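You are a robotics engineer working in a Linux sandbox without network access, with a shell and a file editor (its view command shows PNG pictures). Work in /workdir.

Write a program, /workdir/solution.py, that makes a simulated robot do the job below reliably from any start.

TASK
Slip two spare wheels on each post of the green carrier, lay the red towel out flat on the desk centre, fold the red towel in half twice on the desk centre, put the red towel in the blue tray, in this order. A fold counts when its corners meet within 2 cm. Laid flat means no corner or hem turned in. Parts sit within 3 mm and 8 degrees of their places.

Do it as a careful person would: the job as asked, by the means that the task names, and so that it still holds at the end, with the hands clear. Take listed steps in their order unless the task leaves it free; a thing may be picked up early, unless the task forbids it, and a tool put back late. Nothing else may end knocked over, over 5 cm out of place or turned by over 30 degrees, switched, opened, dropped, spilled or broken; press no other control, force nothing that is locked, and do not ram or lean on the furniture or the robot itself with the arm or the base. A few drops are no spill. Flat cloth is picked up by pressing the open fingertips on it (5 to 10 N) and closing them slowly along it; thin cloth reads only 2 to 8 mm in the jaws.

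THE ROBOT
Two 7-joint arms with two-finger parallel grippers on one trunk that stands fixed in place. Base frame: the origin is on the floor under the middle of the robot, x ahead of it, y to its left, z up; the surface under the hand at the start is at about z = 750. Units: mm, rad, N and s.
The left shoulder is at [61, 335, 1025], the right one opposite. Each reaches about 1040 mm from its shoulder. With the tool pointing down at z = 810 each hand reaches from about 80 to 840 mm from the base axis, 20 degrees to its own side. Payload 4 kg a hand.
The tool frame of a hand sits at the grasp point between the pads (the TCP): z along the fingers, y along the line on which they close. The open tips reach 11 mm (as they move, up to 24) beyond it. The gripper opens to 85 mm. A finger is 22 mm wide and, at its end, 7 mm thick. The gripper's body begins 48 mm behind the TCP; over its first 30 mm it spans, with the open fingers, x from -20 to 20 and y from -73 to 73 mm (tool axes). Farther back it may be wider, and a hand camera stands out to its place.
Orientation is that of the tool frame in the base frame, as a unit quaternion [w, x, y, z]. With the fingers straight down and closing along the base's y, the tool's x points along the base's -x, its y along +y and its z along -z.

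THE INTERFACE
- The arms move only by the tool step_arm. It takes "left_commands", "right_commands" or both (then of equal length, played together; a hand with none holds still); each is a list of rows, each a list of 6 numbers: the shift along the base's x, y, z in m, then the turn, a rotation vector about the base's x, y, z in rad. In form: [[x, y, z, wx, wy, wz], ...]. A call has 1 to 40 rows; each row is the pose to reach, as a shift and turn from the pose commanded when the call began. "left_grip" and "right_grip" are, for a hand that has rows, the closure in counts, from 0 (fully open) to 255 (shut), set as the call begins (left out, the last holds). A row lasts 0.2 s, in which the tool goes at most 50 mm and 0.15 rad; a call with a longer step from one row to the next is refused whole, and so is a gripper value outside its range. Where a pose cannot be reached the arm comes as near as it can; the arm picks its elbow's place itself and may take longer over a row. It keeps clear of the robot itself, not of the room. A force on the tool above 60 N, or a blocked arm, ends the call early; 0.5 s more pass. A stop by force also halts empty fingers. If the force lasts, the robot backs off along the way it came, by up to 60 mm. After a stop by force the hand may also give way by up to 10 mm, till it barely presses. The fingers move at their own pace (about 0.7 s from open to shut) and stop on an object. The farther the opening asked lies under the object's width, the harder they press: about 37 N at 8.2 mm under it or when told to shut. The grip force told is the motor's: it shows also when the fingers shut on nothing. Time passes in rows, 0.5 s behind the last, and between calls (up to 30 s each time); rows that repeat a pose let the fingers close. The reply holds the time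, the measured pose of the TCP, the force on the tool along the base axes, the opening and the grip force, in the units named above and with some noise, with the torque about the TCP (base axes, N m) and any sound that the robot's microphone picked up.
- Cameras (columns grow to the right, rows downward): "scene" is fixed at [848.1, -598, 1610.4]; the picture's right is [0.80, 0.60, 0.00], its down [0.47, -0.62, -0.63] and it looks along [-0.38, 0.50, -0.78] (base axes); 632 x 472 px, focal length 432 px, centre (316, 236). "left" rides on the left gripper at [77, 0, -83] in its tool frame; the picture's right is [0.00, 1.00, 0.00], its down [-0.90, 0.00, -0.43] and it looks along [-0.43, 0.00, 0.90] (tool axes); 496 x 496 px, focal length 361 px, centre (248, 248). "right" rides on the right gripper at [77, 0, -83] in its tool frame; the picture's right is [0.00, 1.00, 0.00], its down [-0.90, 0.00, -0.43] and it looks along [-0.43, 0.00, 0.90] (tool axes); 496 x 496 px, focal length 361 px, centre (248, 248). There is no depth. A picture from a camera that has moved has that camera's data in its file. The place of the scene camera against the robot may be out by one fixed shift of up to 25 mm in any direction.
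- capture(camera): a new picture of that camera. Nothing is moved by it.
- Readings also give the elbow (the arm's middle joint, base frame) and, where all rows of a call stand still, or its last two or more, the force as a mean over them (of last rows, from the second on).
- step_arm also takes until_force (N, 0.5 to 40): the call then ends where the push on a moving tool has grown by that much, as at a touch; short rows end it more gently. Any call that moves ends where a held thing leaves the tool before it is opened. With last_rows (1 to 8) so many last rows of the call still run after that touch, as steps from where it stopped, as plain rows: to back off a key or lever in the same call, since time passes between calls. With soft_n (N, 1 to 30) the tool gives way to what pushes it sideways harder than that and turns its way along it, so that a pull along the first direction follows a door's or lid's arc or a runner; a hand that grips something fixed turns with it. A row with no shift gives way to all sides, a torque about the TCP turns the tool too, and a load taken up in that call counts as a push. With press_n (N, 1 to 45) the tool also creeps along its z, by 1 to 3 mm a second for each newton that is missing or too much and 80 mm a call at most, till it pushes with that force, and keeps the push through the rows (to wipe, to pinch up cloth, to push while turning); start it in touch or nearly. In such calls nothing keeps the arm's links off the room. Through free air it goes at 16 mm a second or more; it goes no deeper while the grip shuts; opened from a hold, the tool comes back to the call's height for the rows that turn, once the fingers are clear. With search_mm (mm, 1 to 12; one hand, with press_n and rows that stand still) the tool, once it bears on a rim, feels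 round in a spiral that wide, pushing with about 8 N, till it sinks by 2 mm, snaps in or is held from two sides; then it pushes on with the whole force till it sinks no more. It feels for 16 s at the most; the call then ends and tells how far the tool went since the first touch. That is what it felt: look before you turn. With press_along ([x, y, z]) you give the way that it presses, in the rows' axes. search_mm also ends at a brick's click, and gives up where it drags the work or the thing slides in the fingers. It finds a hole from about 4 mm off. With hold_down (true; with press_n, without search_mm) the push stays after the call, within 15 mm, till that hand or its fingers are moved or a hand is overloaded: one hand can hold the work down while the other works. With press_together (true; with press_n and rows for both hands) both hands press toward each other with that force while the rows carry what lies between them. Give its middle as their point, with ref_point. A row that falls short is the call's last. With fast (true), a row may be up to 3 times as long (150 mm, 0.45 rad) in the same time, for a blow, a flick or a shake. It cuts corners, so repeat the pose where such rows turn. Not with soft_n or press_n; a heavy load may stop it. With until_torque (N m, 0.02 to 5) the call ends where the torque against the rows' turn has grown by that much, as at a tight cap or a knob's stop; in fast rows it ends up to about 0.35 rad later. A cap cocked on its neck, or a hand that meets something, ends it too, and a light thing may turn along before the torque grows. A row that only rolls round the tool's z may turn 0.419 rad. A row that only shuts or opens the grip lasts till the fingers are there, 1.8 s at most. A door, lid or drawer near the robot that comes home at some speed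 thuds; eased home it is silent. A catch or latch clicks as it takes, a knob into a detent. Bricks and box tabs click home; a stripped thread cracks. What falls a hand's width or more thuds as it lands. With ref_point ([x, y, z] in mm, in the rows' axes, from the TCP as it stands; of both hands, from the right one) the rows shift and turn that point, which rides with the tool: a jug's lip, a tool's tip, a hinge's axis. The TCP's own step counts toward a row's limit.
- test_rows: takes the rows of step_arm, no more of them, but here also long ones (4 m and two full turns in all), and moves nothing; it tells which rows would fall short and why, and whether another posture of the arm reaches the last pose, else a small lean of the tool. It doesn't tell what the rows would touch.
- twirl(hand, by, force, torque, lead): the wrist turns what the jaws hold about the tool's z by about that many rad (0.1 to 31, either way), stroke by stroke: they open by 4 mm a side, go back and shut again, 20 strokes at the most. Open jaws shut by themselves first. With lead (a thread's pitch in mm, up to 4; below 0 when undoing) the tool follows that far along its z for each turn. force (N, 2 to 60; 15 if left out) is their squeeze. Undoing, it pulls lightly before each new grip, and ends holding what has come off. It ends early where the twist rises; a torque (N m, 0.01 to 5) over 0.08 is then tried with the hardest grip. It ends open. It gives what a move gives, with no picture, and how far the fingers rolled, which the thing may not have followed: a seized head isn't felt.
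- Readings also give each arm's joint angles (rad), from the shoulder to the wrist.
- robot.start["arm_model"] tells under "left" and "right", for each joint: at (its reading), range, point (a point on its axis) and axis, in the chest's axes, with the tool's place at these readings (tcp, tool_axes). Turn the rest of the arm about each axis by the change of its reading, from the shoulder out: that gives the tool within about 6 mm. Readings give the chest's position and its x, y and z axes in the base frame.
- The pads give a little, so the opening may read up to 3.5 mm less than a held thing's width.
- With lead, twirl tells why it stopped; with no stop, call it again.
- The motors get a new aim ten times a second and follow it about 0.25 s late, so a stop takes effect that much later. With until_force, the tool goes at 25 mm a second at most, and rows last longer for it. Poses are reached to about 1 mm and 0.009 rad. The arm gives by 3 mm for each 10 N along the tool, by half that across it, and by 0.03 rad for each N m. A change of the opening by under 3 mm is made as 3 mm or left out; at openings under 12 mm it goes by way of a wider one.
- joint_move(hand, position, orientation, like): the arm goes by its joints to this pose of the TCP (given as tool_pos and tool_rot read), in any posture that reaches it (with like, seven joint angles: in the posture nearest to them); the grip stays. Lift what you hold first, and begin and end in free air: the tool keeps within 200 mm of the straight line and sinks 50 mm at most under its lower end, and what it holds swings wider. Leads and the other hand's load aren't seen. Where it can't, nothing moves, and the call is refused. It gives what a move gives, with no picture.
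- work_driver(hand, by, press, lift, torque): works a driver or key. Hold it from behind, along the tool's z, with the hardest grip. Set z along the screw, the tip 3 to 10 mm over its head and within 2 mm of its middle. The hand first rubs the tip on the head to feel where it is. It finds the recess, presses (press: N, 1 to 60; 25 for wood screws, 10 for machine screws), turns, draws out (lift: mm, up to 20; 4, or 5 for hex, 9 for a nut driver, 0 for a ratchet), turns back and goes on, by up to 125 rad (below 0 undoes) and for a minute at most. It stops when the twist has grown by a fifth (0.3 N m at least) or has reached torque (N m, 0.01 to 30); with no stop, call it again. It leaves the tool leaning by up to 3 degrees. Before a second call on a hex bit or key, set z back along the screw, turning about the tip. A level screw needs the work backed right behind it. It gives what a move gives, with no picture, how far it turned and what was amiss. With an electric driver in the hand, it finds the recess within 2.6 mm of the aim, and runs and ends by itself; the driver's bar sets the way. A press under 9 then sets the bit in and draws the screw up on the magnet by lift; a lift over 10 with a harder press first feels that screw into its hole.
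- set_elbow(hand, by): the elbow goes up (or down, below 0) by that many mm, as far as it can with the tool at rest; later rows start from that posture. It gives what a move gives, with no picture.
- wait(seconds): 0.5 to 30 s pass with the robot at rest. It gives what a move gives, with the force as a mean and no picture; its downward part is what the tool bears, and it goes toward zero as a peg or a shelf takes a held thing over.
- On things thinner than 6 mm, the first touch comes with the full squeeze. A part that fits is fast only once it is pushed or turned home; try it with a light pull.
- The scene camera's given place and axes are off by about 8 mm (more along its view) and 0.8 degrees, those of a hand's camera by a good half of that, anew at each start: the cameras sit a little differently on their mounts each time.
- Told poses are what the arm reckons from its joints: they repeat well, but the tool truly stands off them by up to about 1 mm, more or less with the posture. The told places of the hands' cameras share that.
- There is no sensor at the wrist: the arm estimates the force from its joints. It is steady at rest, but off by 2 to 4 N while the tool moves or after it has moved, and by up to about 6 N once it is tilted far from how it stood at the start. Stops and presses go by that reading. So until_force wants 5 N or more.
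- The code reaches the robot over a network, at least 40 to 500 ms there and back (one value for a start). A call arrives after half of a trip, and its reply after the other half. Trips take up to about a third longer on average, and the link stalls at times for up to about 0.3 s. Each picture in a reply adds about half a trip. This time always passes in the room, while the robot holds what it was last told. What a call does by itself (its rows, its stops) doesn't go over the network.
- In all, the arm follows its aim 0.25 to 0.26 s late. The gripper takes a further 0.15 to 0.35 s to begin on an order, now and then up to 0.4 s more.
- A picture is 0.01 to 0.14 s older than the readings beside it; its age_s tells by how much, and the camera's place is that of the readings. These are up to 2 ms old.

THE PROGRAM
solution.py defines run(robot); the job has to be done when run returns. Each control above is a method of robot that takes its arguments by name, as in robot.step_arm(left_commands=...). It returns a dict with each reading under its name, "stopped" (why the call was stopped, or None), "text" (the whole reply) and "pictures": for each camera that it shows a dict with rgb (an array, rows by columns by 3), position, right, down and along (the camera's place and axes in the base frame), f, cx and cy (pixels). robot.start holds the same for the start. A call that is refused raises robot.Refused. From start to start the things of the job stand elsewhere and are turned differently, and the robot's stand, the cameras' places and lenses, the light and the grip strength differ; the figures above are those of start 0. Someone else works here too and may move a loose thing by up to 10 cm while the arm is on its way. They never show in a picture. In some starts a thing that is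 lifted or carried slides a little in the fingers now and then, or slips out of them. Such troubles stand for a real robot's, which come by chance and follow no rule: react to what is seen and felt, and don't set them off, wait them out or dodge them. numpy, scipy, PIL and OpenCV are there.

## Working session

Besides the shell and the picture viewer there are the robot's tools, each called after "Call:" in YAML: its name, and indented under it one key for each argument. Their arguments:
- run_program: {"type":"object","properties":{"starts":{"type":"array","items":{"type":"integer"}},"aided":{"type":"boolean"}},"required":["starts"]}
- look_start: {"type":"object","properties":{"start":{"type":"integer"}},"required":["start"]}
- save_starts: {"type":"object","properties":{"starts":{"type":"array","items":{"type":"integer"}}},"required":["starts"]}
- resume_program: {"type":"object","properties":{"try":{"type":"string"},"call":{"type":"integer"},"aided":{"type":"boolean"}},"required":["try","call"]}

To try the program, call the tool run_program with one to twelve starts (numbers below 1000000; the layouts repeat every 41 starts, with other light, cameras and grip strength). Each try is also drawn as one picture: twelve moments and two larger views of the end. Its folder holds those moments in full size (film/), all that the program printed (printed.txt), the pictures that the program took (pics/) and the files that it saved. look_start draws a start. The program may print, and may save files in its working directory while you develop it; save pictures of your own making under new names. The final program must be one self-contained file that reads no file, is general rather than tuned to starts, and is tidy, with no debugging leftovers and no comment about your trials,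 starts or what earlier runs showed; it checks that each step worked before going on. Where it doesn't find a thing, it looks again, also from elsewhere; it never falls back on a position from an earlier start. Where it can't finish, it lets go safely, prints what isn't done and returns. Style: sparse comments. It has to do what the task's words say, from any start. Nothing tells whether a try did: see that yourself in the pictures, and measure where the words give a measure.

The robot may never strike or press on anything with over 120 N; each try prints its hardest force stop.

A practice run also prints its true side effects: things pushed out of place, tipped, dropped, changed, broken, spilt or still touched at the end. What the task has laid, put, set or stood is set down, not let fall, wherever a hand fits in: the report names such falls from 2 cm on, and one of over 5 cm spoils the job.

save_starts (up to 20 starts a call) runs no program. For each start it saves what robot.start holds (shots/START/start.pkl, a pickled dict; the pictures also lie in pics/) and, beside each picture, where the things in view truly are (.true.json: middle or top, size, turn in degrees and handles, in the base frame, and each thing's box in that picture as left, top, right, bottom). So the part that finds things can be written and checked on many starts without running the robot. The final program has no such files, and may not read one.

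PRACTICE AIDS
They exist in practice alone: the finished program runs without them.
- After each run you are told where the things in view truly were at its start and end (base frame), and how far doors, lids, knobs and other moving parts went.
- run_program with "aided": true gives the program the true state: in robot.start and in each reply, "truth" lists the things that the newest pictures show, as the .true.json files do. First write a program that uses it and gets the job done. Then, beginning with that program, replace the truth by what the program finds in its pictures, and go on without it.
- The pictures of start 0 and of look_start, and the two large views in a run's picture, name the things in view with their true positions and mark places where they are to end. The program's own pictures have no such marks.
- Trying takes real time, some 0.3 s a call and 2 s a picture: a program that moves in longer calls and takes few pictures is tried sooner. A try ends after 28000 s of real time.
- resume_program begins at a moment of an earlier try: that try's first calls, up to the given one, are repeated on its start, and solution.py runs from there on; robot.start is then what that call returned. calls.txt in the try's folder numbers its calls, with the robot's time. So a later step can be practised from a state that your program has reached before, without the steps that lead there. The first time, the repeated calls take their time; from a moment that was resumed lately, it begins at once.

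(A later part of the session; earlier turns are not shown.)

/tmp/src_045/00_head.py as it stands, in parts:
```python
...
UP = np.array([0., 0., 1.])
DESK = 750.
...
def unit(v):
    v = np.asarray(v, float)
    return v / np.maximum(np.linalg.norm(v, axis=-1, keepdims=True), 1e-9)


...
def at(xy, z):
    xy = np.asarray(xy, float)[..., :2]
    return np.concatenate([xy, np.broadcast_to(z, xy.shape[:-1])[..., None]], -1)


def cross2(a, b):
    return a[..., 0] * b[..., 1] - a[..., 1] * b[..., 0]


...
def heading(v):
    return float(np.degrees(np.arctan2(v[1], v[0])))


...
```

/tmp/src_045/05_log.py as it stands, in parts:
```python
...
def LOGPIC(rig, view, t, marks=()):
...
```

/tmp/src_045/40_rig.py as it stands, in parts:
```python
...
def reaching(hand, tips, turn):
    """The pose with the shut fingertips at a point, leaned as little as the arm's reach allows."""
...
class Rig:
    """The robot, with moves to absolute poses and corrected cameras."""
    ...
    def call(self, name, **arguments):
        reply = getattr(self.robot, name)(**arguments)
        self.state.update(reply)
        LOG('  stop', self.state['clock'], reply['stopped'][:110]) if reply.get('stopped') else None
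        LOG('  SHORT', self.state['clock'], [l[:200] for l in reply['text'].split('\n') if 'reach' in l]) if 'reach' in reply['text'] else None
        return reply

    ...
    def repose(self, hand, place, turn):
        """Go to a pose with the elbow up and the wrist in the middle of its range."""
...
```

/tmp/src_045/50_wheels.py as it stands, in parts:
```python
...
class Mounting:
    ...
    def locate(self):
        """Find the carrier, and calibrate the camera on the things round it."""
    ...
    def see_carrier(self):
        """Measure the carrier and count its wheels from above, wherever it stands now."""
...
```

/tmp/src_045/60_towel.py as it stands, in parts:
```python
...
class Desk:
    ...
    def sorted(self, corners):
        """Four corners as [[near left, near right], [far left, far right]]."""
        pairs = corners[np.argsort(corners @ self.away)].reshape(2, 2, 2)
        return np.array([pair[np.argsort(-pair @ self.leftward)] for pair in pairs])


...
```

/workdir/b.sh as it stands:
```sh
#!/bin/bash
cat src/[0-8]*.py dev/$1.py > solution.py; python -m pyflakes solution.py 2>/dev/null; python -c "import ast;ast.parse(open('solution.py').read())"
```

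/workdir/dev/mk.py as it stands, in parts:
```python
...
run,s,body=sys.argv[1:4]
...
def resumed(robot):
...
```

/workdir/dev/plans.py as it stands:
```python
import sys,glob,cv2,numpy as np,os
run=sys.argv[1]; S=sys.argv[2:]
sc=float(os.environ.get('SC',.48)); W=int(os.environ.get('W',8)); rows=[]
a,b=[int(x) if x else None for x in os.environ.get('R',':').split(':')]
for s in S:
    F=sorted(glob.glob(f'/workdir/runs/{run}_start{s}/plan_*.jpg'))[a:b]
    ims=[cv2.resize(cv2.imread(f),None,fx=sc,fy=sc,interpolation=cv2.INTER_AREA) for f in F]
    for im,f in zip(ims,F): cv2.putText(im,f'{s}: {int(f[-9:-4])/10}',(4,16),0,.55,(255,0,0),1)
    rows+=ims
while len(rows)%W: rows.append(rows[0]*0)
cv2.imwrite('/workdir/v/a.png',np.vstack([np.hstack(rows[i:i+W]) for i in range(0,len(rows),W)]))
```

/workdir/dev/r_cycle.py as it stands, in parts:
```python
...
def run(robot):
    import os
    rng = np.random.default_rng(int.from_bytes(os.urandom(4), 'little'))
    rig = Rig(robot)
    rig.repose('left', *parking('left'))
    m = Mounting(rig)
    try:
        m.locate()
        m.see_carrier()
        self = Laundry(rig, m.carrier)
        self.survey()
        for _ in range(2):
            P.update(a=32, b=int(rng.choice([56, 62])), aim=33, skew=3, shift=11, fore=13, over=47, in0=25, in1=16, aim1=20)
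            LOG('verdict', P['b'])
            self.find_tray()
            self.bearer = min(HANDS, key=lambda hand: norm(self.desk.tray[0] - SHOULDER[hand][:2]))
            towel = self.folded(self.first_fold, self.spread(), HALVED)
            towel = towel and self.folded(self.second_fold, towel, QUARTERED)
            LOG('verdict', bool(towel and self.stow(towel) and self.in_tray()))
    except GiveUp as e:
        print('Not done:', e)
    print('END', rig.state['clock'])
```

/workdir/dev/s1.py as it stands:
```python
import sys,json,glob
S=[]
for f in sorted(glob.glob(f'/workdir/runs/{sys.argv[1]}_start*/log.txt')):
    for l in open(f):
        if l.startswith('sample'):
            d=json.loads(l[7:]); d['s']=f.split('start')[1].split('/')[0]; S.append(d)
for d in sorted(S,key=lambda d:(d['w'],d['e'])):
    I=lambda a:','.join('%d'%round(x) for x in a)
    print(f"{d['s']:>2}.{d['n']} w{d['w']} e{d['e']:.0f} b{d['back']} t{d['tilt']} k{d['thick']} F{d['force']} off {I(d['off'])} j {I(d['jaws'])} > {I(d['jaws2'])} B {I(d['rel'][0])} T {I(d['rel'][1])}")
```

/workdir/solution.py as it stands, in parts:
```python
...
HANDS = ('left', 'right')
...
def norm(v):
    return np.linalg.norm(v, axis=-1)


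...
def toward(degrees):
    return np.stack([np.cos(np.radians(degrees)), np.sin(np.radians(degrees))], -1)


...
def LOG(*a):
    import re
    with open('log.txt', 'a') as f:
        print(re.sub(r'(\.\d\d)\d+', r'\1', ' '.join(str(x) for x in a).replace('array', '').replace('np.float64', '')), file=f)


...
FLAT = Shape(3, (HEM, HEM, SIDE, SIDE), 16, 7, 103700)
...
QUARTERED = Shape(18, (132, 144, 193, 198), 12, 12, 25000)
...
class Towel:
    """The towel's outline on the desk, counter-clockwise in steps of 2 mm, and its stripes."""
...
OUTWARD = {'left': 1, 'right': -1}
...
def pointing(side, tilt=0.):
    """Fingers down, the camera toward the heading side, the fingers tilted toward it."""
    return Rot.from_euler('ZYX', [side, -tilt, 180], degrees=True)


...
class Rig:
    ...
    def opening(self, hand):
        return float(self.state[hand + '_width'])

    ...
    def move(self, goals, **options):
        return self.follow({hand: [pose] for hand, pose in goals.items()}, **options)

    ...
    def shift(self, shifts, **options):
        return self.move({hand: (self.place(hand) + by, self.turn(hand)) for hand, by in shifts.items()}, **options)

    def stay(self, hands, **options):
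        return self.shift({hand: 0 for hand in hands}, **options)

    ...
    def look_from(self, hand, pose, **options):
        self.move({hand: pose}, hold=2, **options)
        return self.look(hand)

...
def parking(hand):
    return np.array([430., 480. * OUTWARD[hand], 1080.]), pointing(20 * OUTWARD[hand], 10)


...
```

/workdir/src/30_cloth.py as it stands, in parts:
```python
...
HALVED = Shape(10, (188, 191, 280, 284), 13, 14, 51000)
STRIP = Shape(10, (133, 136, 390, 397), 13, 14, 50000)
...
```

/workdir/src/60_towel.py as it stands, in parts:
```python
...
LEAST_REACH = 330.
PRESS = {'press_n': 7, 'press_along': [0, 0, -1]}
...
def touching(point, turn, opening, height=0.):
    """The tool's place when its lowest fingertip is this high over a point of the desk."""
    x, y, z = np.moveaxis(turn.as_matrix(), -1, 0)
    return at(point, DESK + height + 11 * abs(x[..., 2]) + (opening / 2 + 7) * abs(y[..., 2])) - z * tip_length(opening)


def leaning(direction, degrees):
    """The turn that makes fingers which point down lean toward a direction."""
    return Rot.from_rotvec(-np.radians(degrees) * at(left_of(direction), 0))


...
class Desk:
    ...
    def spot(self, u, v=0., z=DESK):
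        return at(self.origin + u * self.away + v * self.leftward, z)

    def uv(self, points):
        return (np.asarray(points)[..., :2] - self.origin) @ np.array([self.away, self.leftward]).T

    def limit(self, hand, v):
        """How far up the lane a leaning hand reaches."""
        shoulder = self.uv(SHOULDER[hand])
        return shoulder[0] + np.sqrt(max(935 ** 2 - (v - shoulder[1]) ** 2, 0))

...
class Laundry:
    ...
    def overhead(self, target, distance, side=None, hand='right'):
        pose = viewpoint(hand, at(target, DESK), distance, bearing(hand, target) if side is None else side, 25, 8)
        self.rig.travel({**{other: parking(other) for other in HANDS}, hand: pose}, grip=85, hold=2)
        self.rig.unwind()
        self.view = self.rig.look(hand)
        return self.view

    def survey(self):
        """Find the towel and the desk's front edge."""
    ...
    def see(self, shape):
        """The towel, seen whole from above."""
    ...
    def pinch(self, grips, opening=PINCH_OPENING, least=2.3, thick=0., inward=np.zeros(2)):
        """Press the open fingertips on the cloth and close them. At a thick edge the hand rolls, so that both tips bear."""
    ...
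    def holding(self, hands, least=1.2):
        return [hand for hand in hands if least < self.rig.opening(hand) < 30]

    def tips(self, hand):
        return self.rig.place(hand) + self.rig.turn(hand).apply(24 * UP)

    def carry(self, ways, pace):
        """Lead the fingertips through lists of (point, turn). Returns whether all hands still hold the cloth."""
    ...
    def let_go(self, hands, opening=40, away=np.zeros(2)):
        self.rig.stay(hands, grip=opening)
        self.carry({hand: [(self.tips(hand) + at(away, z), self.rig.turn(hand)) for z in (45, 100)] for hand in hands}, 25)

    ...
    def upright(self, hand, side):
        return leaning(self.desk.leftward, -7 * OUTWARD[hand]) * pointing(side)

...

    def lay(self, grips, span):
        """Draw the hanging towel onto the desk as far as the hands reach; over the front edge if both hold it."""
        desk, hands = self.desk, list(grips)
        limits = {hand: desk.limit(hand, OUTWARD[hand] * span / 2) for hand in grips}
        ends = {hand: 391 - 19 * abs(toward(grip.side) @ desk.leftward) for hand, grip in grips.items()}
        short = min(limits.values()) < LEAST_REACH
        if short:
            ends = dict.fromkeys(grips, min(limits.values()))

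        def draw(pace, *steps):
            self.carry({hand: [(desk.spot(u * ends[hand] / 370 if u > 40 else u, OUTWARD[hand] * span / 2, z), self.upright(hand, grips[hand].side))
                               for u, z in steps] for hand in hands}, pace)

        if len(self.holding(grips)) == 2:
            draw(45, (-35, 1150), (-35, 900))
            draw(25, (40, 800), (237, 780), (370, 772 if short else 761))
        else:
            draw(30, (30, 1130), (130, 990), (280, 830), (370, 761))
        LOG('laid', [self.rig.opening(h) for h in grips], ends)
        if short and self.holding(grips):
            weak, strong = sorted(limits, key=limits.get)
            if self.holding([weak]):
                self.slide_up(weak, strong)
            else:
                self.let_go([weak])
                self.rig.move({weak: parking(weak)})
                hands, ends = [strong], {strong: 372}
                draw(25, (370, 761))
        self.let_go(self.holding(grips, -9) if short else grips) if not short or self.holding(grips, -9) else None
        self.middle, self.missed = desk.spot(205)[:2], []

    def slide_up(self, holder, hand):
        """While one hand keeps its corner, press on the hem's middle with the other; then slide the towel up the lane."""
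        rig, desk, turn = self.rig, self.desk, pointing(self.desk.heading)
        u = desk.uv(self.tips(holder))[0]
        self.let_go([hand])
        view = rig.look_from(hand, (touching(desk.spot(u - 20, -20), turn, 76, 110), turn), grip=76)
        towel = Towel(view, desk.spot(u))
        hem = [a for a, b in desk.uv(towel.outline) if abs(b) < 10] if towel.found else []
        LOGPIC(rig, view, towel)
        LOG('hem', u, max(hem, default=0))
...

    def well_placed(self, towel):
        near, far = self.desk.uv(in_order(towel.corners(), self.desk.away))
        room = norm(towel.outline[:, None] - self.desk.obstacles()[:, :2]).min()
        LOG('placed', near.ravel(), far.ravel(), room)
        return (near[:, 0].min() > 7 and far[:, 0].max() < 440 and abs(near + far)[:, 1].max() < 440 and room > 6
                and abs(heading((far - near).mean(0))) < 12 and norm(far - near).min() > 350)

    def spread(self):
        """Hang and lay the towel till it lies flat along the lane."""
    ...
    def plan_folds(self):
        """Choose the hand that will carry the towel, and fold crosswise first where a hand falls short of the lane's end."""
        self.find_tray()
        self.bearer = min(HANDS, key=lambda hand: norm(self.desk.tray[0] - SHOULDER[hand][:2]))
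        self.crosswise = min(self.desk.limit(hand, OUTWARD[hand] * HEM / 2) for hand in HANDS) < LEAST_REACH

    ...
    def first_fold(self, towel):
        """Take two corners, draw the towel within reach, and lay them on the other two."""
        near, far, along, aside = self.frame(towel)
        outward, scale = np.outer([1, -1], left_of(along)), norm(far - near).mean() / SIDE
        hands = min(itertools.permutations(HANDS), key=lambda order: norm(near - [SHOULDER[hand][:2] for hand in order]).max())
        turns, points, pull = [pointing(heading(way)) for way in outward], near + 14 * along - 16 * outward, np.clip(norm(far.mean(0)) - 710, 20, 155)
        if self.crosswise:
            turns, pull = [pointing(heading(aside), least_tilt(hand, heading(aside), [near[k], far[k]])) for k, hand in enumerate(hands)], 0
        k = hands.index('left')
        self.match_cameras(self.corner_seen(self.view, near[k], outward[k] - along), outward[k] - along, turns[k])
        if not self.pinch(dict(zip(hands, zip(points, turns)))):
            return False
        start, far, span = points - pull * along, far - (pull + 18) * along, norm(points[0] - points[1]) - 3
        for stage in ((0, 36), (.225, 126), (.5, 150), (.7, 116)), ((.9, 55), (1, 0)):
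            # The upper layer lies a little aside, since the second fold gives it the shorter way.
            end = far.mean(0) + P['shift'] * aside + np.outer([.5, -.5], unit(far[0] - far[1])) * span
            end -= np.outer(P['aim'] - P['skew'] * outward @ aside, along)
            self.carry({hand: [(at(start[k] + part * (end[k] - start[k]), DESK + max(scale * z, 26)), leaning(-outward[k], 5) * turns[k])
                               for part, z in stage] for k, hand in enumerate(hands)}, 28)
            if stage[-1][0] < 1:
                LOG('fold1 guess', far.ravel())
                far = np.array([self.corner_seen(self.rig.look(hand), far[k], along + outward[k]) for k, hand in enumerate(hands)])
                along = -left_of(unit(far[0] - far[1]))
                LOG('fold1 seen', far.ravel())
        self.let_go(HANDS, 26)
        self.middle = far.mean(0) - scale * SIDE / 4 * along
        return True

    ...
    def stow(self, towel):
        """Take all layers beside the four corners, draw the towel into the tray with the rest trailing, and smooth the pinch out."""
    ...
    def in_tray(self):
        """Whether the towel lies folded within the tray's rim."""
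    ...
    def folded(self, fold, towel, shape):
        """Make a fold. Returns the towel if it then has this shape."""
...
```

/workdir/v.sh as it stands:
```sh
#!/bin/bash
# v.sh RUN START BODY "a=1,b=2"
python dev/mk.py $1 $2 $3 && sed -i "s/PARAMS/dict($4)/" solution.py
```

```bash
cd /workdir; python - <<'E'
p='src/60_towel.py'; s=open(p).read()
def sub(a,b,new):
    global s
    i=s.index(a); j=s.index(b,i); s=s[:i]+new+s[j:]
sub("    def lay(self","    def well_placed",'''    def lay(self, grips, span):
        """Draw the hanging towel onto the desk; over the front edge if both hands hold it."""
        def draw(hands, pace, steps, limit=400.):
            self.carry({hand: [(desk.spot(min(u, limit, 391 - 19 * abs(toward(grips[hand].side) @ desk.leftward)), OUTWARD[hand] * span / 2, z),
                                self.upright(hand, grips[hand].side)) for u, z in steps] for hand in hands}, pace)

        desk, steps = self.desk, ((30, 1130), (130, 990), (280, 830), (300, 776))
        limits = {hand: desk.limit(hand, OUTWARD[hand] * span / 2) for hand in grips}
        short = [hand for hand in grips if limits[hand] < LEAST_REACH]
        if len(self.holding(grips)) == 2:
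            draw(grips, 45, ((-35, 1150), (-35, 900)))
            steps = (40, 800), (240, 776)
        draw(grips, 25, steps, min(limits.values()))
        LOG('laid', [self.rig.opening(h) for h in grips], limits)
        if self.holding(short):
            self.slide_up(*sorted(HANDS, key=lambda hand: hand not in short))
        else:
            draw([hand for hand in grips if hand not in short], 25, [(400, 761)])
            self.let_go(grips)
        self.middle, self.missed = desk.spot(205)[:2], []

    def slide_up(self, holder, hand):
        """While the hand that reaches no farther keeps its corner, press on the hem's middle; then slide the towel up the lane."""
        rig, desk, turn = self.rig, self.desk, pointing(self.desk.heading)
        u = desk.uv(self.tips(holder))[0]
        self.let_go([hand])
        view = rig.look_from(hand, (touching(desk.spot(u - 20, -20), turn, 76, 110), turn), grip=76)
        towel = Towel(view, desk.spot(u))
        hem = [a for a, b in desk.uv(towel.outline) if abs(b) < 10] if towel.found else []
        LOG('hem', u, max(hem, default=0))
        point = desk.spot(max(max(hem, default=u) - 25, 20))
        rig.move({hand: (touching(point, turn, 76, 25), turn)}, pace=25, hold=1)
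        rig.move({hand: (touching(point, turn, 76, 4), turn)}, pace=5, until_force=10)
        rig.stay([hand], hold=4, hold_down=True, **PRESS)
        self.let_go([holder])
        rig.move({holder: parking(holder)})
        rig.shift({hand: desk.spot(376) - point}, pace=14, hold=1, **PRESS)
        self.let_go([hand], 76)

''')
open(p,'w').write(s)
E
cat > dev/x6.py <<'E'
P = dict(a=32, b=58, aim=33, skew=3, shift=11, fore=13, over=47, back=50)
P.update(PARAMS)


def O(rig, self, tag):
    for t in rig.state['truth']:
        if t['name'] == 'red towel':
            C = np.array(t['own_corners'])
            U = self.desk.uv(C)
            O.k = getattr(O, 'k', np.lexsort((U[:, 1] > 0, U[:, 0] < 200)))
            print(tag, 'MAX %.0f' % norm(C[:, None, :2] - C[:, :2]).max(), U[O.k].astype(int).tolist(), 'z', (C[O.k, 2] - 750).astype(int).tolist())


def run(robot):
    rig, self = resumed(robot)
    rig.errors['left'][:3] = -4, -7, .6
    self.bearer, self.crosswise = 'right', True
    towel = self.see(FLAT)
    O(rig, self, 'flat')
    for fold, shape in ((self.first_fold, STRIP), (self.second_fold, QUARTERED)):
        ok = self.folded(fold, towel, shape)
        towel = self.see(shape)
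        O(rig, self, str(bool(ok)))
    print(self.stow(towel), self.in_tray())
    O(rig, self, 'stowed')
E
./v.sh 047 26 x6 ""; python -m pyflakes solution.py
```

```text
python3.13: No module named pyflakes
```

Call:
resume_program:
  try: "047_start26"
  call: 157
  aided: true

```text
start 26: the program ran to its end; ended at 503 s after 79 calls; force stops 0; side effects: none; picture: runs/048_start26/film.png
truly, at the start (base frame, mm): green wheel carrier middle [294.0, -819.0, 788.0], turned 48.0 degrees; white-rimmed spare wheel middle [251.0, -588.0, 766.0], turned -116.0 degrees; white-rimmed spare wheel middle [178.0, -688.0, 768.0], turned -50.0 degrees; white-rimmed spare wheel middle [369.0, -697.0, 768.0], turned 180.0 degrees; white-rimmed spare wheel middle [253.0, -758.0, 768.0], turned -135.0 degrees; red towel middle [493.0, -527.0, 768.0], its own corners [[509.0, -500.0, 753.0], [394.0, -458.0, 756.0], [484.0, -667.0, 754.0], [632.0, -461.0, 753.0]], 33% lying open; desk centre top [548.0, -534.0, 750.0], turned -135.0 degrees; pit tray top [716.0, -279.0, 754.0], turned -142.0 degrees; small plywood board middle [283.0, -728.0, 753.0], turned -135.0 degrees; wheel nut middle [318.0, -905.0, 780.0], turned -115.0 degrees; wheel nut middle [287.0, -937.0, 780.0], turned -165.0 degrees; hub carrier middle [321.0, -906.0, 766.0], turned -115.0 degrees; hub carrier middle [287.0, -940.0, 766.0], turned -165.0 degrees; model shock absorber middle [249.0, -977.0, 757.0], turned -135.0 degrees; shock absorber rod middle [267.0, -995.0, 757.0], slid to -0.0 (shut 0.0, open 11.0); model shock absorber middle [224.0, -1002.0, 757.0], turned -135.0 degrees
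truly, at the end (base frame, mm): green wheel carrier middle [294.0, -819.0, 788.0], turned 48.0 degrees; white-rimmed spare wheel middle [251.0, -588.0, 766.0], turned -116.0 degrees; white-rimmed spare wheel middle [178.0, -688.0, 768.0], turned -50.0 degrees; white-rimmed spare wheel middle [369.0, -697.0, 768.0], turned 180.0 degrees; white-rimmed spare wheel middle [253.0, -758.0, 768.0], turned -135.0 degrees; red towel middle [711.0, -269.0, 772.0], its own corners [[718.0, -370.0, 757.0], [683.0, -309.0, 757.0], [699.0, -372.0, 764.0], [722.0, -370.0, 762.0]], 24% lying open; desk centre top [548.0, -534.0, 750.0], turned -135.0 degrees; pit tray top [716.0, -279.0, 754.0], turned -142.0 degrees; blue tray middle [716.0, -279.0, 765.0], turned -142.0 degrees
truly, parts that move: shock absorber rod slides from 0 (shut) to 11 (open) mm: -0 at the start, -0 to -0 on the way, -0 at the end
flat MAX 476 [[425, -131], [408, 137], [32, -151], [19, 117]] z [11, 12, 3, 3]
True MAX 395 [[424, -119], [416, -111], [30, -133], [40, -112]] z [7, 11, 3, 22]
True MAX 25 [[414, -122], [407, -114], [400, -130], [412, -108]] z [3, 9, 19, 10]
True False
stowed MAX 72 [[143, 296], [211, 277], [199, 263], [214, 280]] z [7, 7, 14, 12]
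```

```bash
cd /workdir; grep -v "^joints\|^room" runs/048_start26/log.txt | cut -c1-230; W=5 SC=.7 python dev/plans.py 048 26
```

```text
  look right 344.7 [([[758.0, -609.0, 762.0], [580.0, -811.0, 761.0], [288.0, -547.0, 753.0], [469.0, -348.0, 753.0]], 0.99, 762.0)]
  look right 346.4 [([[758.0, -609.0, 762.0], [580.0, -811.0, 761.0], [288.0, -547.0, 753.0], [469.0, -348.0, 753.0]], 0.99, 762.0)]
  look left 352.4 [([[758.0, -609.0, 762.0], [580.0, -811.0, 761.0], [288.0, -547.0, 753.0], [469.0, -348.0, 753.0]], 0.99, 762.0)]
matched [-2.71  1.67  0.  ] [-3.42 -4.11 -0.46  0.    0.    0.  ]
pinch {'right': (([ 740.43, -610.23]), ([ 742.1 , -612.1 ,  755.16]), 4.3), 'left': (([ 470.73, -366.94]), ([ 471.94, -369.75,  762.08]), 3.6)}
pinched {'right': 4.0, 'left': 3.6}
fold1 guess [ 593.85 -799.75  298.2  -534.42]
  look right 372.2 [([[656.0, -731.0, 842.0], [587.0, -801.0, 762.0], [299.0, -533.0, 753.0], [374.0, -471.0, 823.0]], 0.57, 843.0)]
  look left 372.2 [([[656.0, -731.0, 842.0], [587.0, -801.0, 762.0], [299.0, -533.0, 753.0], [375.0, -471.0, 823.0]], 0.57, 843.0)]
fold1 seen [ 581.84 -799.9   303.31 -530.39]
  SHORT 374.1 ['left hand out of reach, approached as far as the arm can: row 2 (row 2: the arm would meet the other arm; short by 9.0 mm and 0.0 rad)']
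  SHORT 379.0 ['left hand out of reach, approached as far as the arm can: row 3 (row 3: the arm would meet the other arm; short by 15.0 mm and 0.0 rad)']
  SHORT 380.5 ["left hand out of reach, approached as far as the arm can: row 2 (row 2: the arm would meet the robot's body; short by 29.0 mm and 0.03 rad)"]
  look right 380.5 [([[588.0, -790.0, 761.0], [588.0, -802.0, 757.0], [299.0, -533.0, 753.0], [321.0, -526.0, 772.0]], 0.54, 772.0)]
  look right 409.0 [([[588.0, -790.0, 761.0], [588.0, -802.0, 757.0], [299.0, -533.0, 753.0], [321.0, -526.0, 772.0]], 0.54, 772.0)]
first_fold True [ 389.85 -429.58  299.57 -533.79  686.34 -705.38  587.47 -797.22] [404.94 390.23] [137.87 134.94]
shape 10 [134.94 137.87 390.23 404.94] 5.36 56256.0
  look right 410.7 [([[588.0, -790.0, 761.0], [588.0, -802.0, 757.0], [299.0, -533.0, 753.0], [321.0, -526.0, 772.0]], 0.54, 772.0)]
pinch {'right': (([ 346.62, -509.52]), ([ 345.59, -515.24,  761.88]), 9.5)}
pinched {'right': 7.9}
fold2 guess [ 582.27 -791.98]
  look right 432.5 [([[573.0, -781.0, 761.0], [573.0, -792.0, 757.0], [462.0, -683.0, 858.0], [500.0, -687.0, 892.0]], 0.29, 892.0)]
fold2 seen [ 572.27 -787.39] {'left': ([ 434.32,  481.46, 1056.45]), 'right': ([ 507.27, -666.53,  866.87])}
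fold2 guess [ 572.27 -787.39]
  look right 434.6 [([[573.0, -781.0, 761.0], [573.0, -793.0, 757.0], [511.0, -735.0, 790.0], [546.0, -738.0, 827.0]], 0.27, 827.0)]
fold2 seen [ 573.27 -787.39] {'left': ([ 434.32,  481.56, 1056.35]), 'right': ([ 555.  , -718.86,  802.63])}
fold2 guess [ 573.27 -787.39]
  look right 435.8 [([[579.0, -785.0, 761.0], [579.0, -797.0, 757.0], [525.0, -746.0, 774.0], [558.0, -746.0, 811.0]], 0.29, 811.0)]
fold2 seen [ 578.26 -791.8 ] {'left': ([ 434.22,  481.56, 1056.35]), 'right': ([ 567.35, -729.08,  785.41])}
  look right 444.0 [([[579.0, -786.0, 759.0], [579.0, -797.0, 753.0], [563.0, -793.0, 769.0], [587.0, -786.0, 760.0]], 0.29, 794.0)]
second_fold True [ 539.24 -566.87  428.92 -668.18  671.87 -696.28  569.01 -794.79] [185.3  188.83] [149.78 142.42]
shape 18 [142.42 149.78 185.3  188.83] 5.38 28227.0
  look right 445.6 [([[579.0, -786.0, 759.0], [579.0, -797.0, 753.0], [563.0, -793.0, 769.0], [587.0, -786.0, 760.0]], 0.29, 794.0)]
  look right 448.8 [([[579.0, -786.0, 759.0], [579.0, -797.0, 753.0], [563.0, -793.0, 769.0], [587.0, -786.0, 760.0]], 0.29, 794.0)]
tray (([ 715.08, -279.63]), ([-0.61,  0.79])) desk -44.96 [ 516.94 -562.09  750.  ]
  stop 457.5 stopped in row 6 (right hand): the force on the tool changed by as much as was asked; the commanded pose now l
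pinch {'right': (([ 552.98, -730.73]), ([ 555.58, -732.85,  763.1 ]), 14.8)}
pinched {'right': 14.4}
  stop 484.0 stopped in row 4 (right hand): the force on the tool changed by as much as was asked; the commanded pose now l
pressed [ 711.55 -328.46  776.3 ] 14.0
  look right 501.3 [([[718.0, -370.0, 757.0], [683.0, -309.0, 757.0], [699.0, -372.0, 764.0], [722.0, -370.0, 762.0]], 0.24, 797.0)]
stow True [ 711.58 -159.65  593.9  -265.58  823.54 -305.99  706.34 -378.32] [184.26 159.23] [158.33 137.72]
shape 22 [137.72 158.33 159.23 184.26] 9.69 26740.0
  look right 503.2 [([[718.0, -370.0, 757.0], [683.0, -309.0, 757.0], [699.0, -372.0, 764.0], [722.0, -370.0, 762.0]], 0.24, 797.0)]
stow True [ 712.45 -159.84  593.27 -264.94  822.75 -304.99  704.71 -378.16] [182.3  158.87] [158.91 138.88]
shape 22 [138.88 158.87 158.91 182.3 ] 8.74 26832.0
```

View /workdir/v/a.png

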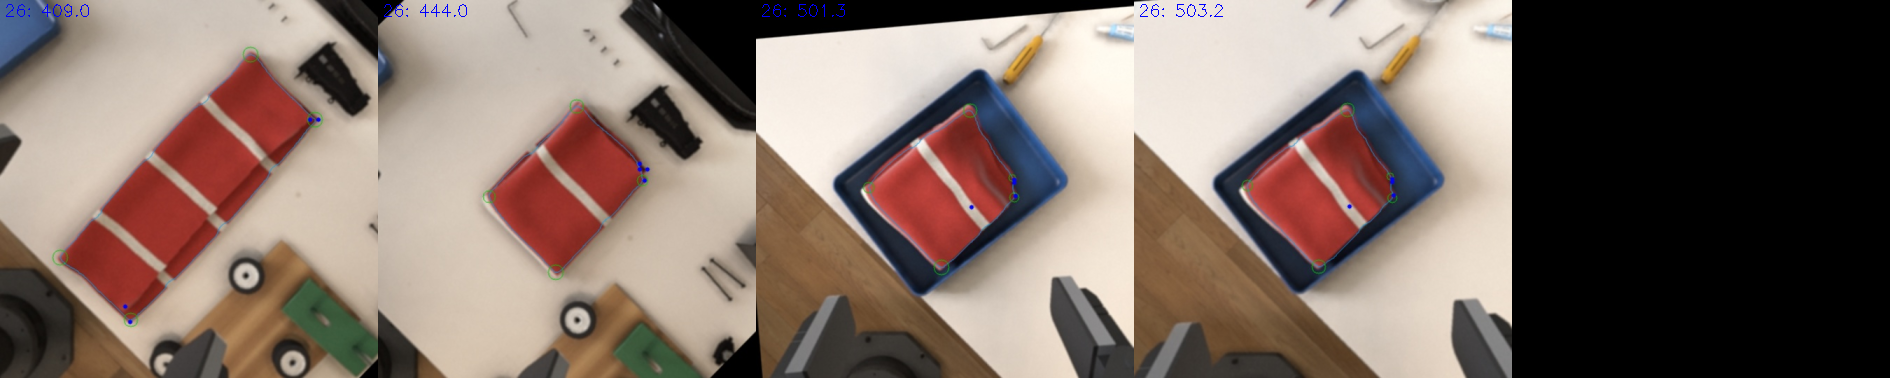

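```bash
cd /workdir; ls -lt dev/x*.py dev/s1.py dev/p2.py dev/f2.py dev/e1[0-2].py | awk '{print $8,$9}'; for d in $(ls -d runs/0[2-4]*); do if [ -s $d/printed.txt ] && grep -q "MAX" $d/printed.txt; then echo "== $d"; head -c 700 $d/printed.txt; fi; done | tail -120; ls runs | tr '\n' ' '; ls runs/044_start18
```

```text
02:02 dev/x6.py
00:22 dev/x5.py
23:02 dev/x4.py
22:30 dev/s1.py
21:41 dev/p2.py
20:46 dev/x3.py
20:41 dev/x2.py
20:35 dev/x1.py
20:33 dev/f2.py
19:02 dev/e12.py
18:57 dev/e11.py
18:47 dev/e10.py
== runs/038_start18
start MAX 15 [[-4, 12], [-5, 3], [-9, -2]] z [3, 11, 16, 28] top 39.0 jaw 85.1
pinched MAX 14 [[-7, 9], [-3, 7], [4, 13]] z [28, 27, 33, 51] top 65.0 jaw 12.3
hang MAX 161 [[-145, 71], [-142, 67], [-142, 68]] z [92, 255, 263, 283] top 297.0 jaw 11.2
down MAX 121 [[-60, 105], [-58, 101], [-58, 101]] z [11, 26, 35, 55] top 69.0 jaw 11.2
laid MAX 149 [[-15, 148], [-13, 139], [-13, 123]] z [11, 7, 13, 19] top 48.0 jaw 59.6
pressed MAX 149 [[-14, 148], [-13, 139], [-12, 123]] z [11, 7, 13, 19] top 48.0 jaw 59.6
pressed MAX 149 [[-15, 148], [-14, 138], [-13, 123]] z [11, 7, 13, 19] top 49.0 jaw 59.6
== runs/039_start18
start MAX 15 [[-4, 12], [-5, 3], [-9, -2]] z [3, 11, 16, 28] top 39.0 jaw 85.1
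pinched MAX 44 [[-19, -25], [-27, -35], [-27, -35]] z [6, 8, 19, 27] top 69.0 jaw 12.9
hang MAX 135 [[-111, 77], [-108, 67], [-111, 68]] z [80, 202, 217, 232] top 274.0 jaw 12.3
down MAX 155 [[37, 151], [34, 136], [27, 135]] z [4, 7, 12, 21] top 64.0 jaw 12.3
laid MAX 195 [[77, 179], [75, 164], [84, 156]] z [4, 10, 13, 20] top 53.0 jaw 70.3
== runs/040_start18
start MAX 15 [[-4, 12], [-5, 3], [-9, -2]] z [3, 11, 16, 28] top 39.0 jaw 85.1
pinched MAX 14 [[11, 9], [10, 1], [13, -3]] z [28, 35, 44, 54] top 70.0 jaw 18.8
hang MAX 14 [[8, 8], [0, 1], [2, -5]] z [244, 257, 266, 276] top 289.0 jaw 17.9
down MAX 13 [[8, 7], [1, 0], [3, -5]] z [25, 40, 49, 59] top 72.0 jaw 17.9
laid MAX 21 [[-12, 17], [-14, 6], [-17, -1]] z [7, 14, 20, 27] top 39.0 jaw 70.0
== runs/041_start18
start MAX 15 [[-4, 12], [-5, 3], [-9, -2]] z [3, 11, 16, 28] top 39.0 jaw 85.1
pinched MAX 13 [[-2, 11], [-6, 11], [-4, 9]] z [12, 16, 27, 54] top 70.0 jaw 16.0
hang MAX 14 [[-3, 13], [-6, 7], [-4, -1]] z [225, 232, 244, 271] top 286.0 jaw 15.7
down MAX 14 [[-2, 6], [-4, 0], [-3, -8]] z [9, 15, 26, 53] top 68.0 jaw 15.7
laid MAX 16 [[-3, 9], [-3, 1], [-2, -7]] z [7, 12, 19, 28] top 41.0 jaw 70.3
== runs/044_start18
start MAX 15 [[-9, -2], [-5, 3], [-4, 12]] z [3, 28, 16, 11] top 39.0 jaw 85.1
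pinched MAX 10 [[-9, 5], [-2, 4], [-2, 10]] z [3, 34, 31, 14] top 71.0 jaw 17.1
hang MAX 16 [[-8, 14], [0, 12], [0, 16]] z [209, 246, 244, 225] top 284.0 jaw 17.1
down MAX 19 [[-9, 16], [-2, 14], [-1, 19]] z [3, 36, 33, 14] top 74.0 jaw 17.1
pressed MAX 13 [[-11, -6], [-3, -9], [-2, 3]] z [3, 19, 15, 9] top 52.0 jaw 17.1
ironed 12 MAX 11 [[-10, 0], [-2, -4], [-3, 7]] z [3, 22, 16, 12] top 34.0 jaw 75.9
laid MAX 10 [[-10, -2], [-2, -4], [-4, 6]] z [3, 25, 17, 12] top 34.0 jaw 75.9
pinched MAX 11 [[-10, 5], [-1, -1], [-3, 8]] z [3, 28, 26, 9] top 66.0 jaw 17.1
hang MAX 22 [[-7, 21], [2, 15], [0, 21]] z [205, 240, 23== runs/048_start26
flat MAX 476 [[425, -131], [408, 137], [32, -151], [19, 117]] z [11, 12, 3, 3]
True MAX 395 [[424, -119], [416, -111], [30, -133], [40, -112]] z [7, 11, 3, 22]
True MAX 25 [[414, -122], [407, -114], [400, -130], [412, -108]] z [3, 9, 19, 10]
True False
stowed MAX 72 [[143, 296], [211, 277], [199, 263], [214, 280]] z [7, 7, 14, 12]
002_start1 004_start0 005_start2 006_start2 007_start2 008_start2 009_start2 010_start2 011_start2 012_start2 013_start2 014_start2 015_start2 016_start2 017_start2 018_start2 019_start2 020_start2 021_start2 022_start2 023_start1 023_start11 023_start13 023_start14 023_start23 023_start5 024_start1 024_start24 025_start1 025_start11 025_start14 025_start23 025_start24 025_start5 026_start0 026_start1 026_start11 026_start13 026_start14 026_start16 026_start20 026_start23 027_start0 027_start1 027_start11 027_start13 027_start14 027_start16 027_start18 027_start20 027_start23 027_start3 028_start11 028_start13 028_start16 028_start18 028_start20 028_start3 028_start7 028_start9 029_start3 030_start3 031_start3 032_start11 032_start13 032_start16 032_start18 032_start3 032_start9 033_start1 033_start13 033_start16 033_start18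 033_start3 033_start7 034_start1 034_start13 034_start16 034_start18 034_start3 034_start7 035_start1 035_start13 035_start16 035_start3 035_start7 035_start9 036_start1 036_start13 036_start18 036_start3 037_start18 038_start18 039_start18 040_start18 041_start18 042_start1 042_start13 042_start18 042_start2 042_start3 042_start4 042_start6 042_start8 043_start0 043_start10 043_start11 043_start12 043_start14 043_start15 043_start16 043_start17 043_start7 043_start9 044_start18 045_start19 045_start20 045_start21 045_start22 045_start23 045_start24 045_start25 045_start27 045_start28 045_start29 046_start26 047_start26 047_start5 048_start26 calls.txt
film
film.png
log.txt
pics
printed.txt
solution.py
```

```bash
cd /workdir; cat dev/x3.py | head -60; cat dev/s1.py | head -50; python - <<'E'
import glob,re,ast,numpy as np
z=[]
for d in sorted(glob.glob('/workdir/runs/04[2357]_start*')):
    for l in open(d+'/log.txt'):
        if l.startswith('  look'):
            t=ast.literal_eval(l[l.index('['):])
            if t: last=t[0]
        if l.startswith('placed'): pl=last
        if l.startswith('matched'): z.append((int(pl[2]-750),pl[1]))
from collections import Counter
print(sorted(Counter(z).items()))
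E
```

```text
def run(robot):
    rig, self = resumed(robot)
    self.middle = np.array([605., -155])
    for n, back in enumerate((60, 95, 40)):
        towel = self.see()
        T(rig, 'start %d' % back, 'right')
        LOGPIC(rig, self.view, towel)
        near, far = self.desk.sorted(towel.corners())
        along = unit(far[1] - near[1]); across = left_of(along); hand = 'right'
        point = far[1] - back * along + 27 * across
        self.pinch({hand: (point, pointing(heading(along), 0))}, 60, (48, 36, 26, 0), 11, across)
        T(rig, 'pinched', hand)
        def way(origin, steps):
            return {hand: [(at(origin + v * across, DESK + z), leaning(across, lean) * pointing(heading(along))) for v, z, lean in steps]}
        self.carry(way(point, ((20, 60, 30), (50, 120, 35), (70, 190, 35))), 25)
        T(rig, 'hang'); rig.look(hand)
        goal = point + 50 * across
        self.carry(way(goal, ((115, 180, 45), (110, 125, 45), (70, 95, 45), (20, 50, 40), (0, 28, 35))), 15)
        T(rig, 'down', hand)
        self.let_go([hand], 40, -12 * across)
        T(rig, 'laid', hand)
        self.middle = self.middle + 50 * across
    LOGPIC(rig, self.view, self.see())
import sys,json,glob
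S=[]
for f in sorted(glob.glob(f'/workdir/runs/{sys.argv[1]}_start*/log.txt')):
    for l in open(f):
        if l.startswith('sample'):
            d=json.loads(l[7:]); d['s']=f.split('start')[1].split('/')[0]; S.append(d)
for d in sorted(S,key=lambda d:(d['w'],d['e'])):
    I=lambda a:','.join('%d'%round(x) for x in a)
    print(f"{d['s']:>2}.{d['n']} w{d['w']} e{d['e']:.0f} b{d['back']} t{d['tilt']} k{d['thick']} F{d['force']} off {I(d['off'])} j {I(d['jaws'])} > {I(d['jaws2'])} B {I(d['rel'][0])} T {I(d['rel'][1])}")
[((8, 0.99), 1), ((8, 1.0), 1), ((9, 0.99), 4), ((9, 1.0), 8), ((10, 0.99), 3), ((10, 1.0), 7), ((11, 0.97), 1), ((11, 0.99), 3), ((11, 1.0), 5), ((12, 0.99), 1), ((12, 1.0), 6), ((13, 0.99), 2), ((13, 1.0), 3), ((14, 1.0), 1), ((15, 0.97), 1), ((16, 1.0), 1), ((17, 1.0), 1)]
```

```bash
cd /workdir; python - <<'E'
p='src/60_towel.py'; s=open(p).read()
s=s.replace("for k, hand in enumerate(hands)], 0\n","for k, hand in enumerate(hands)], 50\n")
open(p,'w').write(s)
E
cat > dev/r_stow.py <<'E'
P = dict(a=32, b=58, aim=33, skew=3, shift=11, fore=13, over=47, back=50)
VARIANTS = [dict(), dict(side=25), dict(roll=25), dict(a=20, b=48), dict(a=58, b=32, turn=90), dict(side=25, rear=18), dict(iron=10), dict(a=45, b=45, turn=-45)]


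def corners_now(rig, cam=None):
    if cam:
        rig.call('capture', camera=cam)
    return next((np.array(t['own_corners']) for t in rig.state['truth'] if t['name'] == 'red towel'), np.zeros((4, 3)))


def trial(self, along, aside, order, V):
    import json
    V = {**dict(a=32, b=58, side=0, rear=0, roll=0, turn=0, iron=5, w=76), **V}
    rig, hand, (tray, lengthwise) = self.rig, self.bearer, self.desk.tray
    out = dict(V=V, cross=bool(self.crosswise), st={})

    def note(tag, cam, frame):
        C = corners_now(rig, cam)[order]
        out['st'][tag] = np.round(np.c_[(C[:, :2] - self.tips(hand)[:2]) @ np.array(frame).T, C[:, 2] - 750], 1).tolist() + [[rig.opening(hand), round(self.tips(hand)[2] - 750, 1), 0]]
        return C

    C = note('start', 'scene', (along, aside))
    corner = (C[:, :2] @ along).max() * along + (C[:, :2] @ aside).max() * aside
    point = corner - V['a'] * along - V['b'] * aside
    sign = cross2(along, aside)
    side = heading(along) + sign * V['turn'] * (-1 if self.crosswise and V['turn'] == 90 else 1)
    if not self.pinch({hand: (point, reaching(hand, at(point, 760), pointing(side))[1])}, V['w'], 11):
        LOG('sample', json.dumps(out))
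        return along, aside
    note('pinched', hand, (along, aside))
    spin = heading(lengthwise) - heading(aside if self.crosswise else along)
    size = (140, 190) if self.crosswise else (196, 140)
    along, aside = toward(heading(along) + spin), toward(heading(aside) + spin)
    offset, turn = (size[0] / 2 - V['a']) * along + (size[1] / 2 - V['b']) * aside, pointing(side + spin)
    slide = V['side'] * aside + V['rear'] * along
    goal = tray + offset + slide / 2
    for k, (origin, pace, steps) in enumerate(((point, 25, ((15, 60), (58, 116), (97, 250))), (goal, 25, ((160, 250),)),
                                (goal, 15, ((160, 194), (136, 151), (78, 107), (39, 70), (10, 62), (0, 56))))):
        self.carry({hand: [(at(origin - back * unit(offset), DESK + z), leaning(aside, V['roll'] * (k > 0)) * turn) for back, z in steps]}, pace)
        if k == 2:
            note('down', hand, (along, aside))
    self.carry({hand: [(at(goal - slide * .8, DESK + 32), leaning(aside, V['roll']) * turn), (at(goal - slide, DESK + 28), turn)]}, 6)
    rig.shift({hand: -12 * UP}, pace=6, until_force=8)
    press = {**PRESS, 'press_n': V['iron']}
    rig.stay([hand], hold=4, **press)
    note('pressed', hand, (along, aside))
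    for width in np.arange(V['w'] - 48, V['w'] + 1, 12):
        rig.stay([hand], hold=2, grip=width, **press)
    note('ironed', hand, (along, aside))
    self.let_go([hand], V['w'])
    view = self.overhead(tray, 420, hand=hand)
    C = note('laid', None, (along, aside))
    LOG('sample', json.dumps(out))
    towel = Towel(view, tray, DESK + 22)
    LOGPIC(rig, view, towel)
    if norm(C[:, None, :2] - C[:, :2]).max() > 45:
        return None
    a = toward(cv2.minAreaRect(towel.outline.astype(np.float32))[2] + np.arange(4) * 90)
    return a[(a @ along).argmax()], a[(a @ aside).argmax()]


def run(robot):
    import os
    rng = np.random.default_rng(int.from_bytes(os.urandom(4), 'little'))
    rig = Rig(robot)
    rig.repose('left', *parking('left'))
    m = Mounting(rig)
    try:
        m.locate()
        m.see_carrier()
        self = Laundry(rig, m.carrier)
        self.survey()
        while rig.state['clock'] < 430:
            self.plan_folds()
            towel = self.folded(self.first_fold, self.spread(), STRIP if self.crosswise else HALVED)
            towel = towel and self.folded(self.second_fold, towel, QUARTERED)
            if towel:
                frame, order = self.frame(towel)[2:], np.argsort(corners_now(rig)[:, 2])
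                for k in rng.permutation(len(VARIANTS))[:6]:
                    frame = trial(self, *frame, order, VARIANTS[k])
                    if frame is None or rig.state['clock'] > 640:
                        break
    except GiveUp as e:
        print('Not done:', e)
    print('END', rig.state['clock'])
E
./b.sh r_stow
```

```text
(no output)
```

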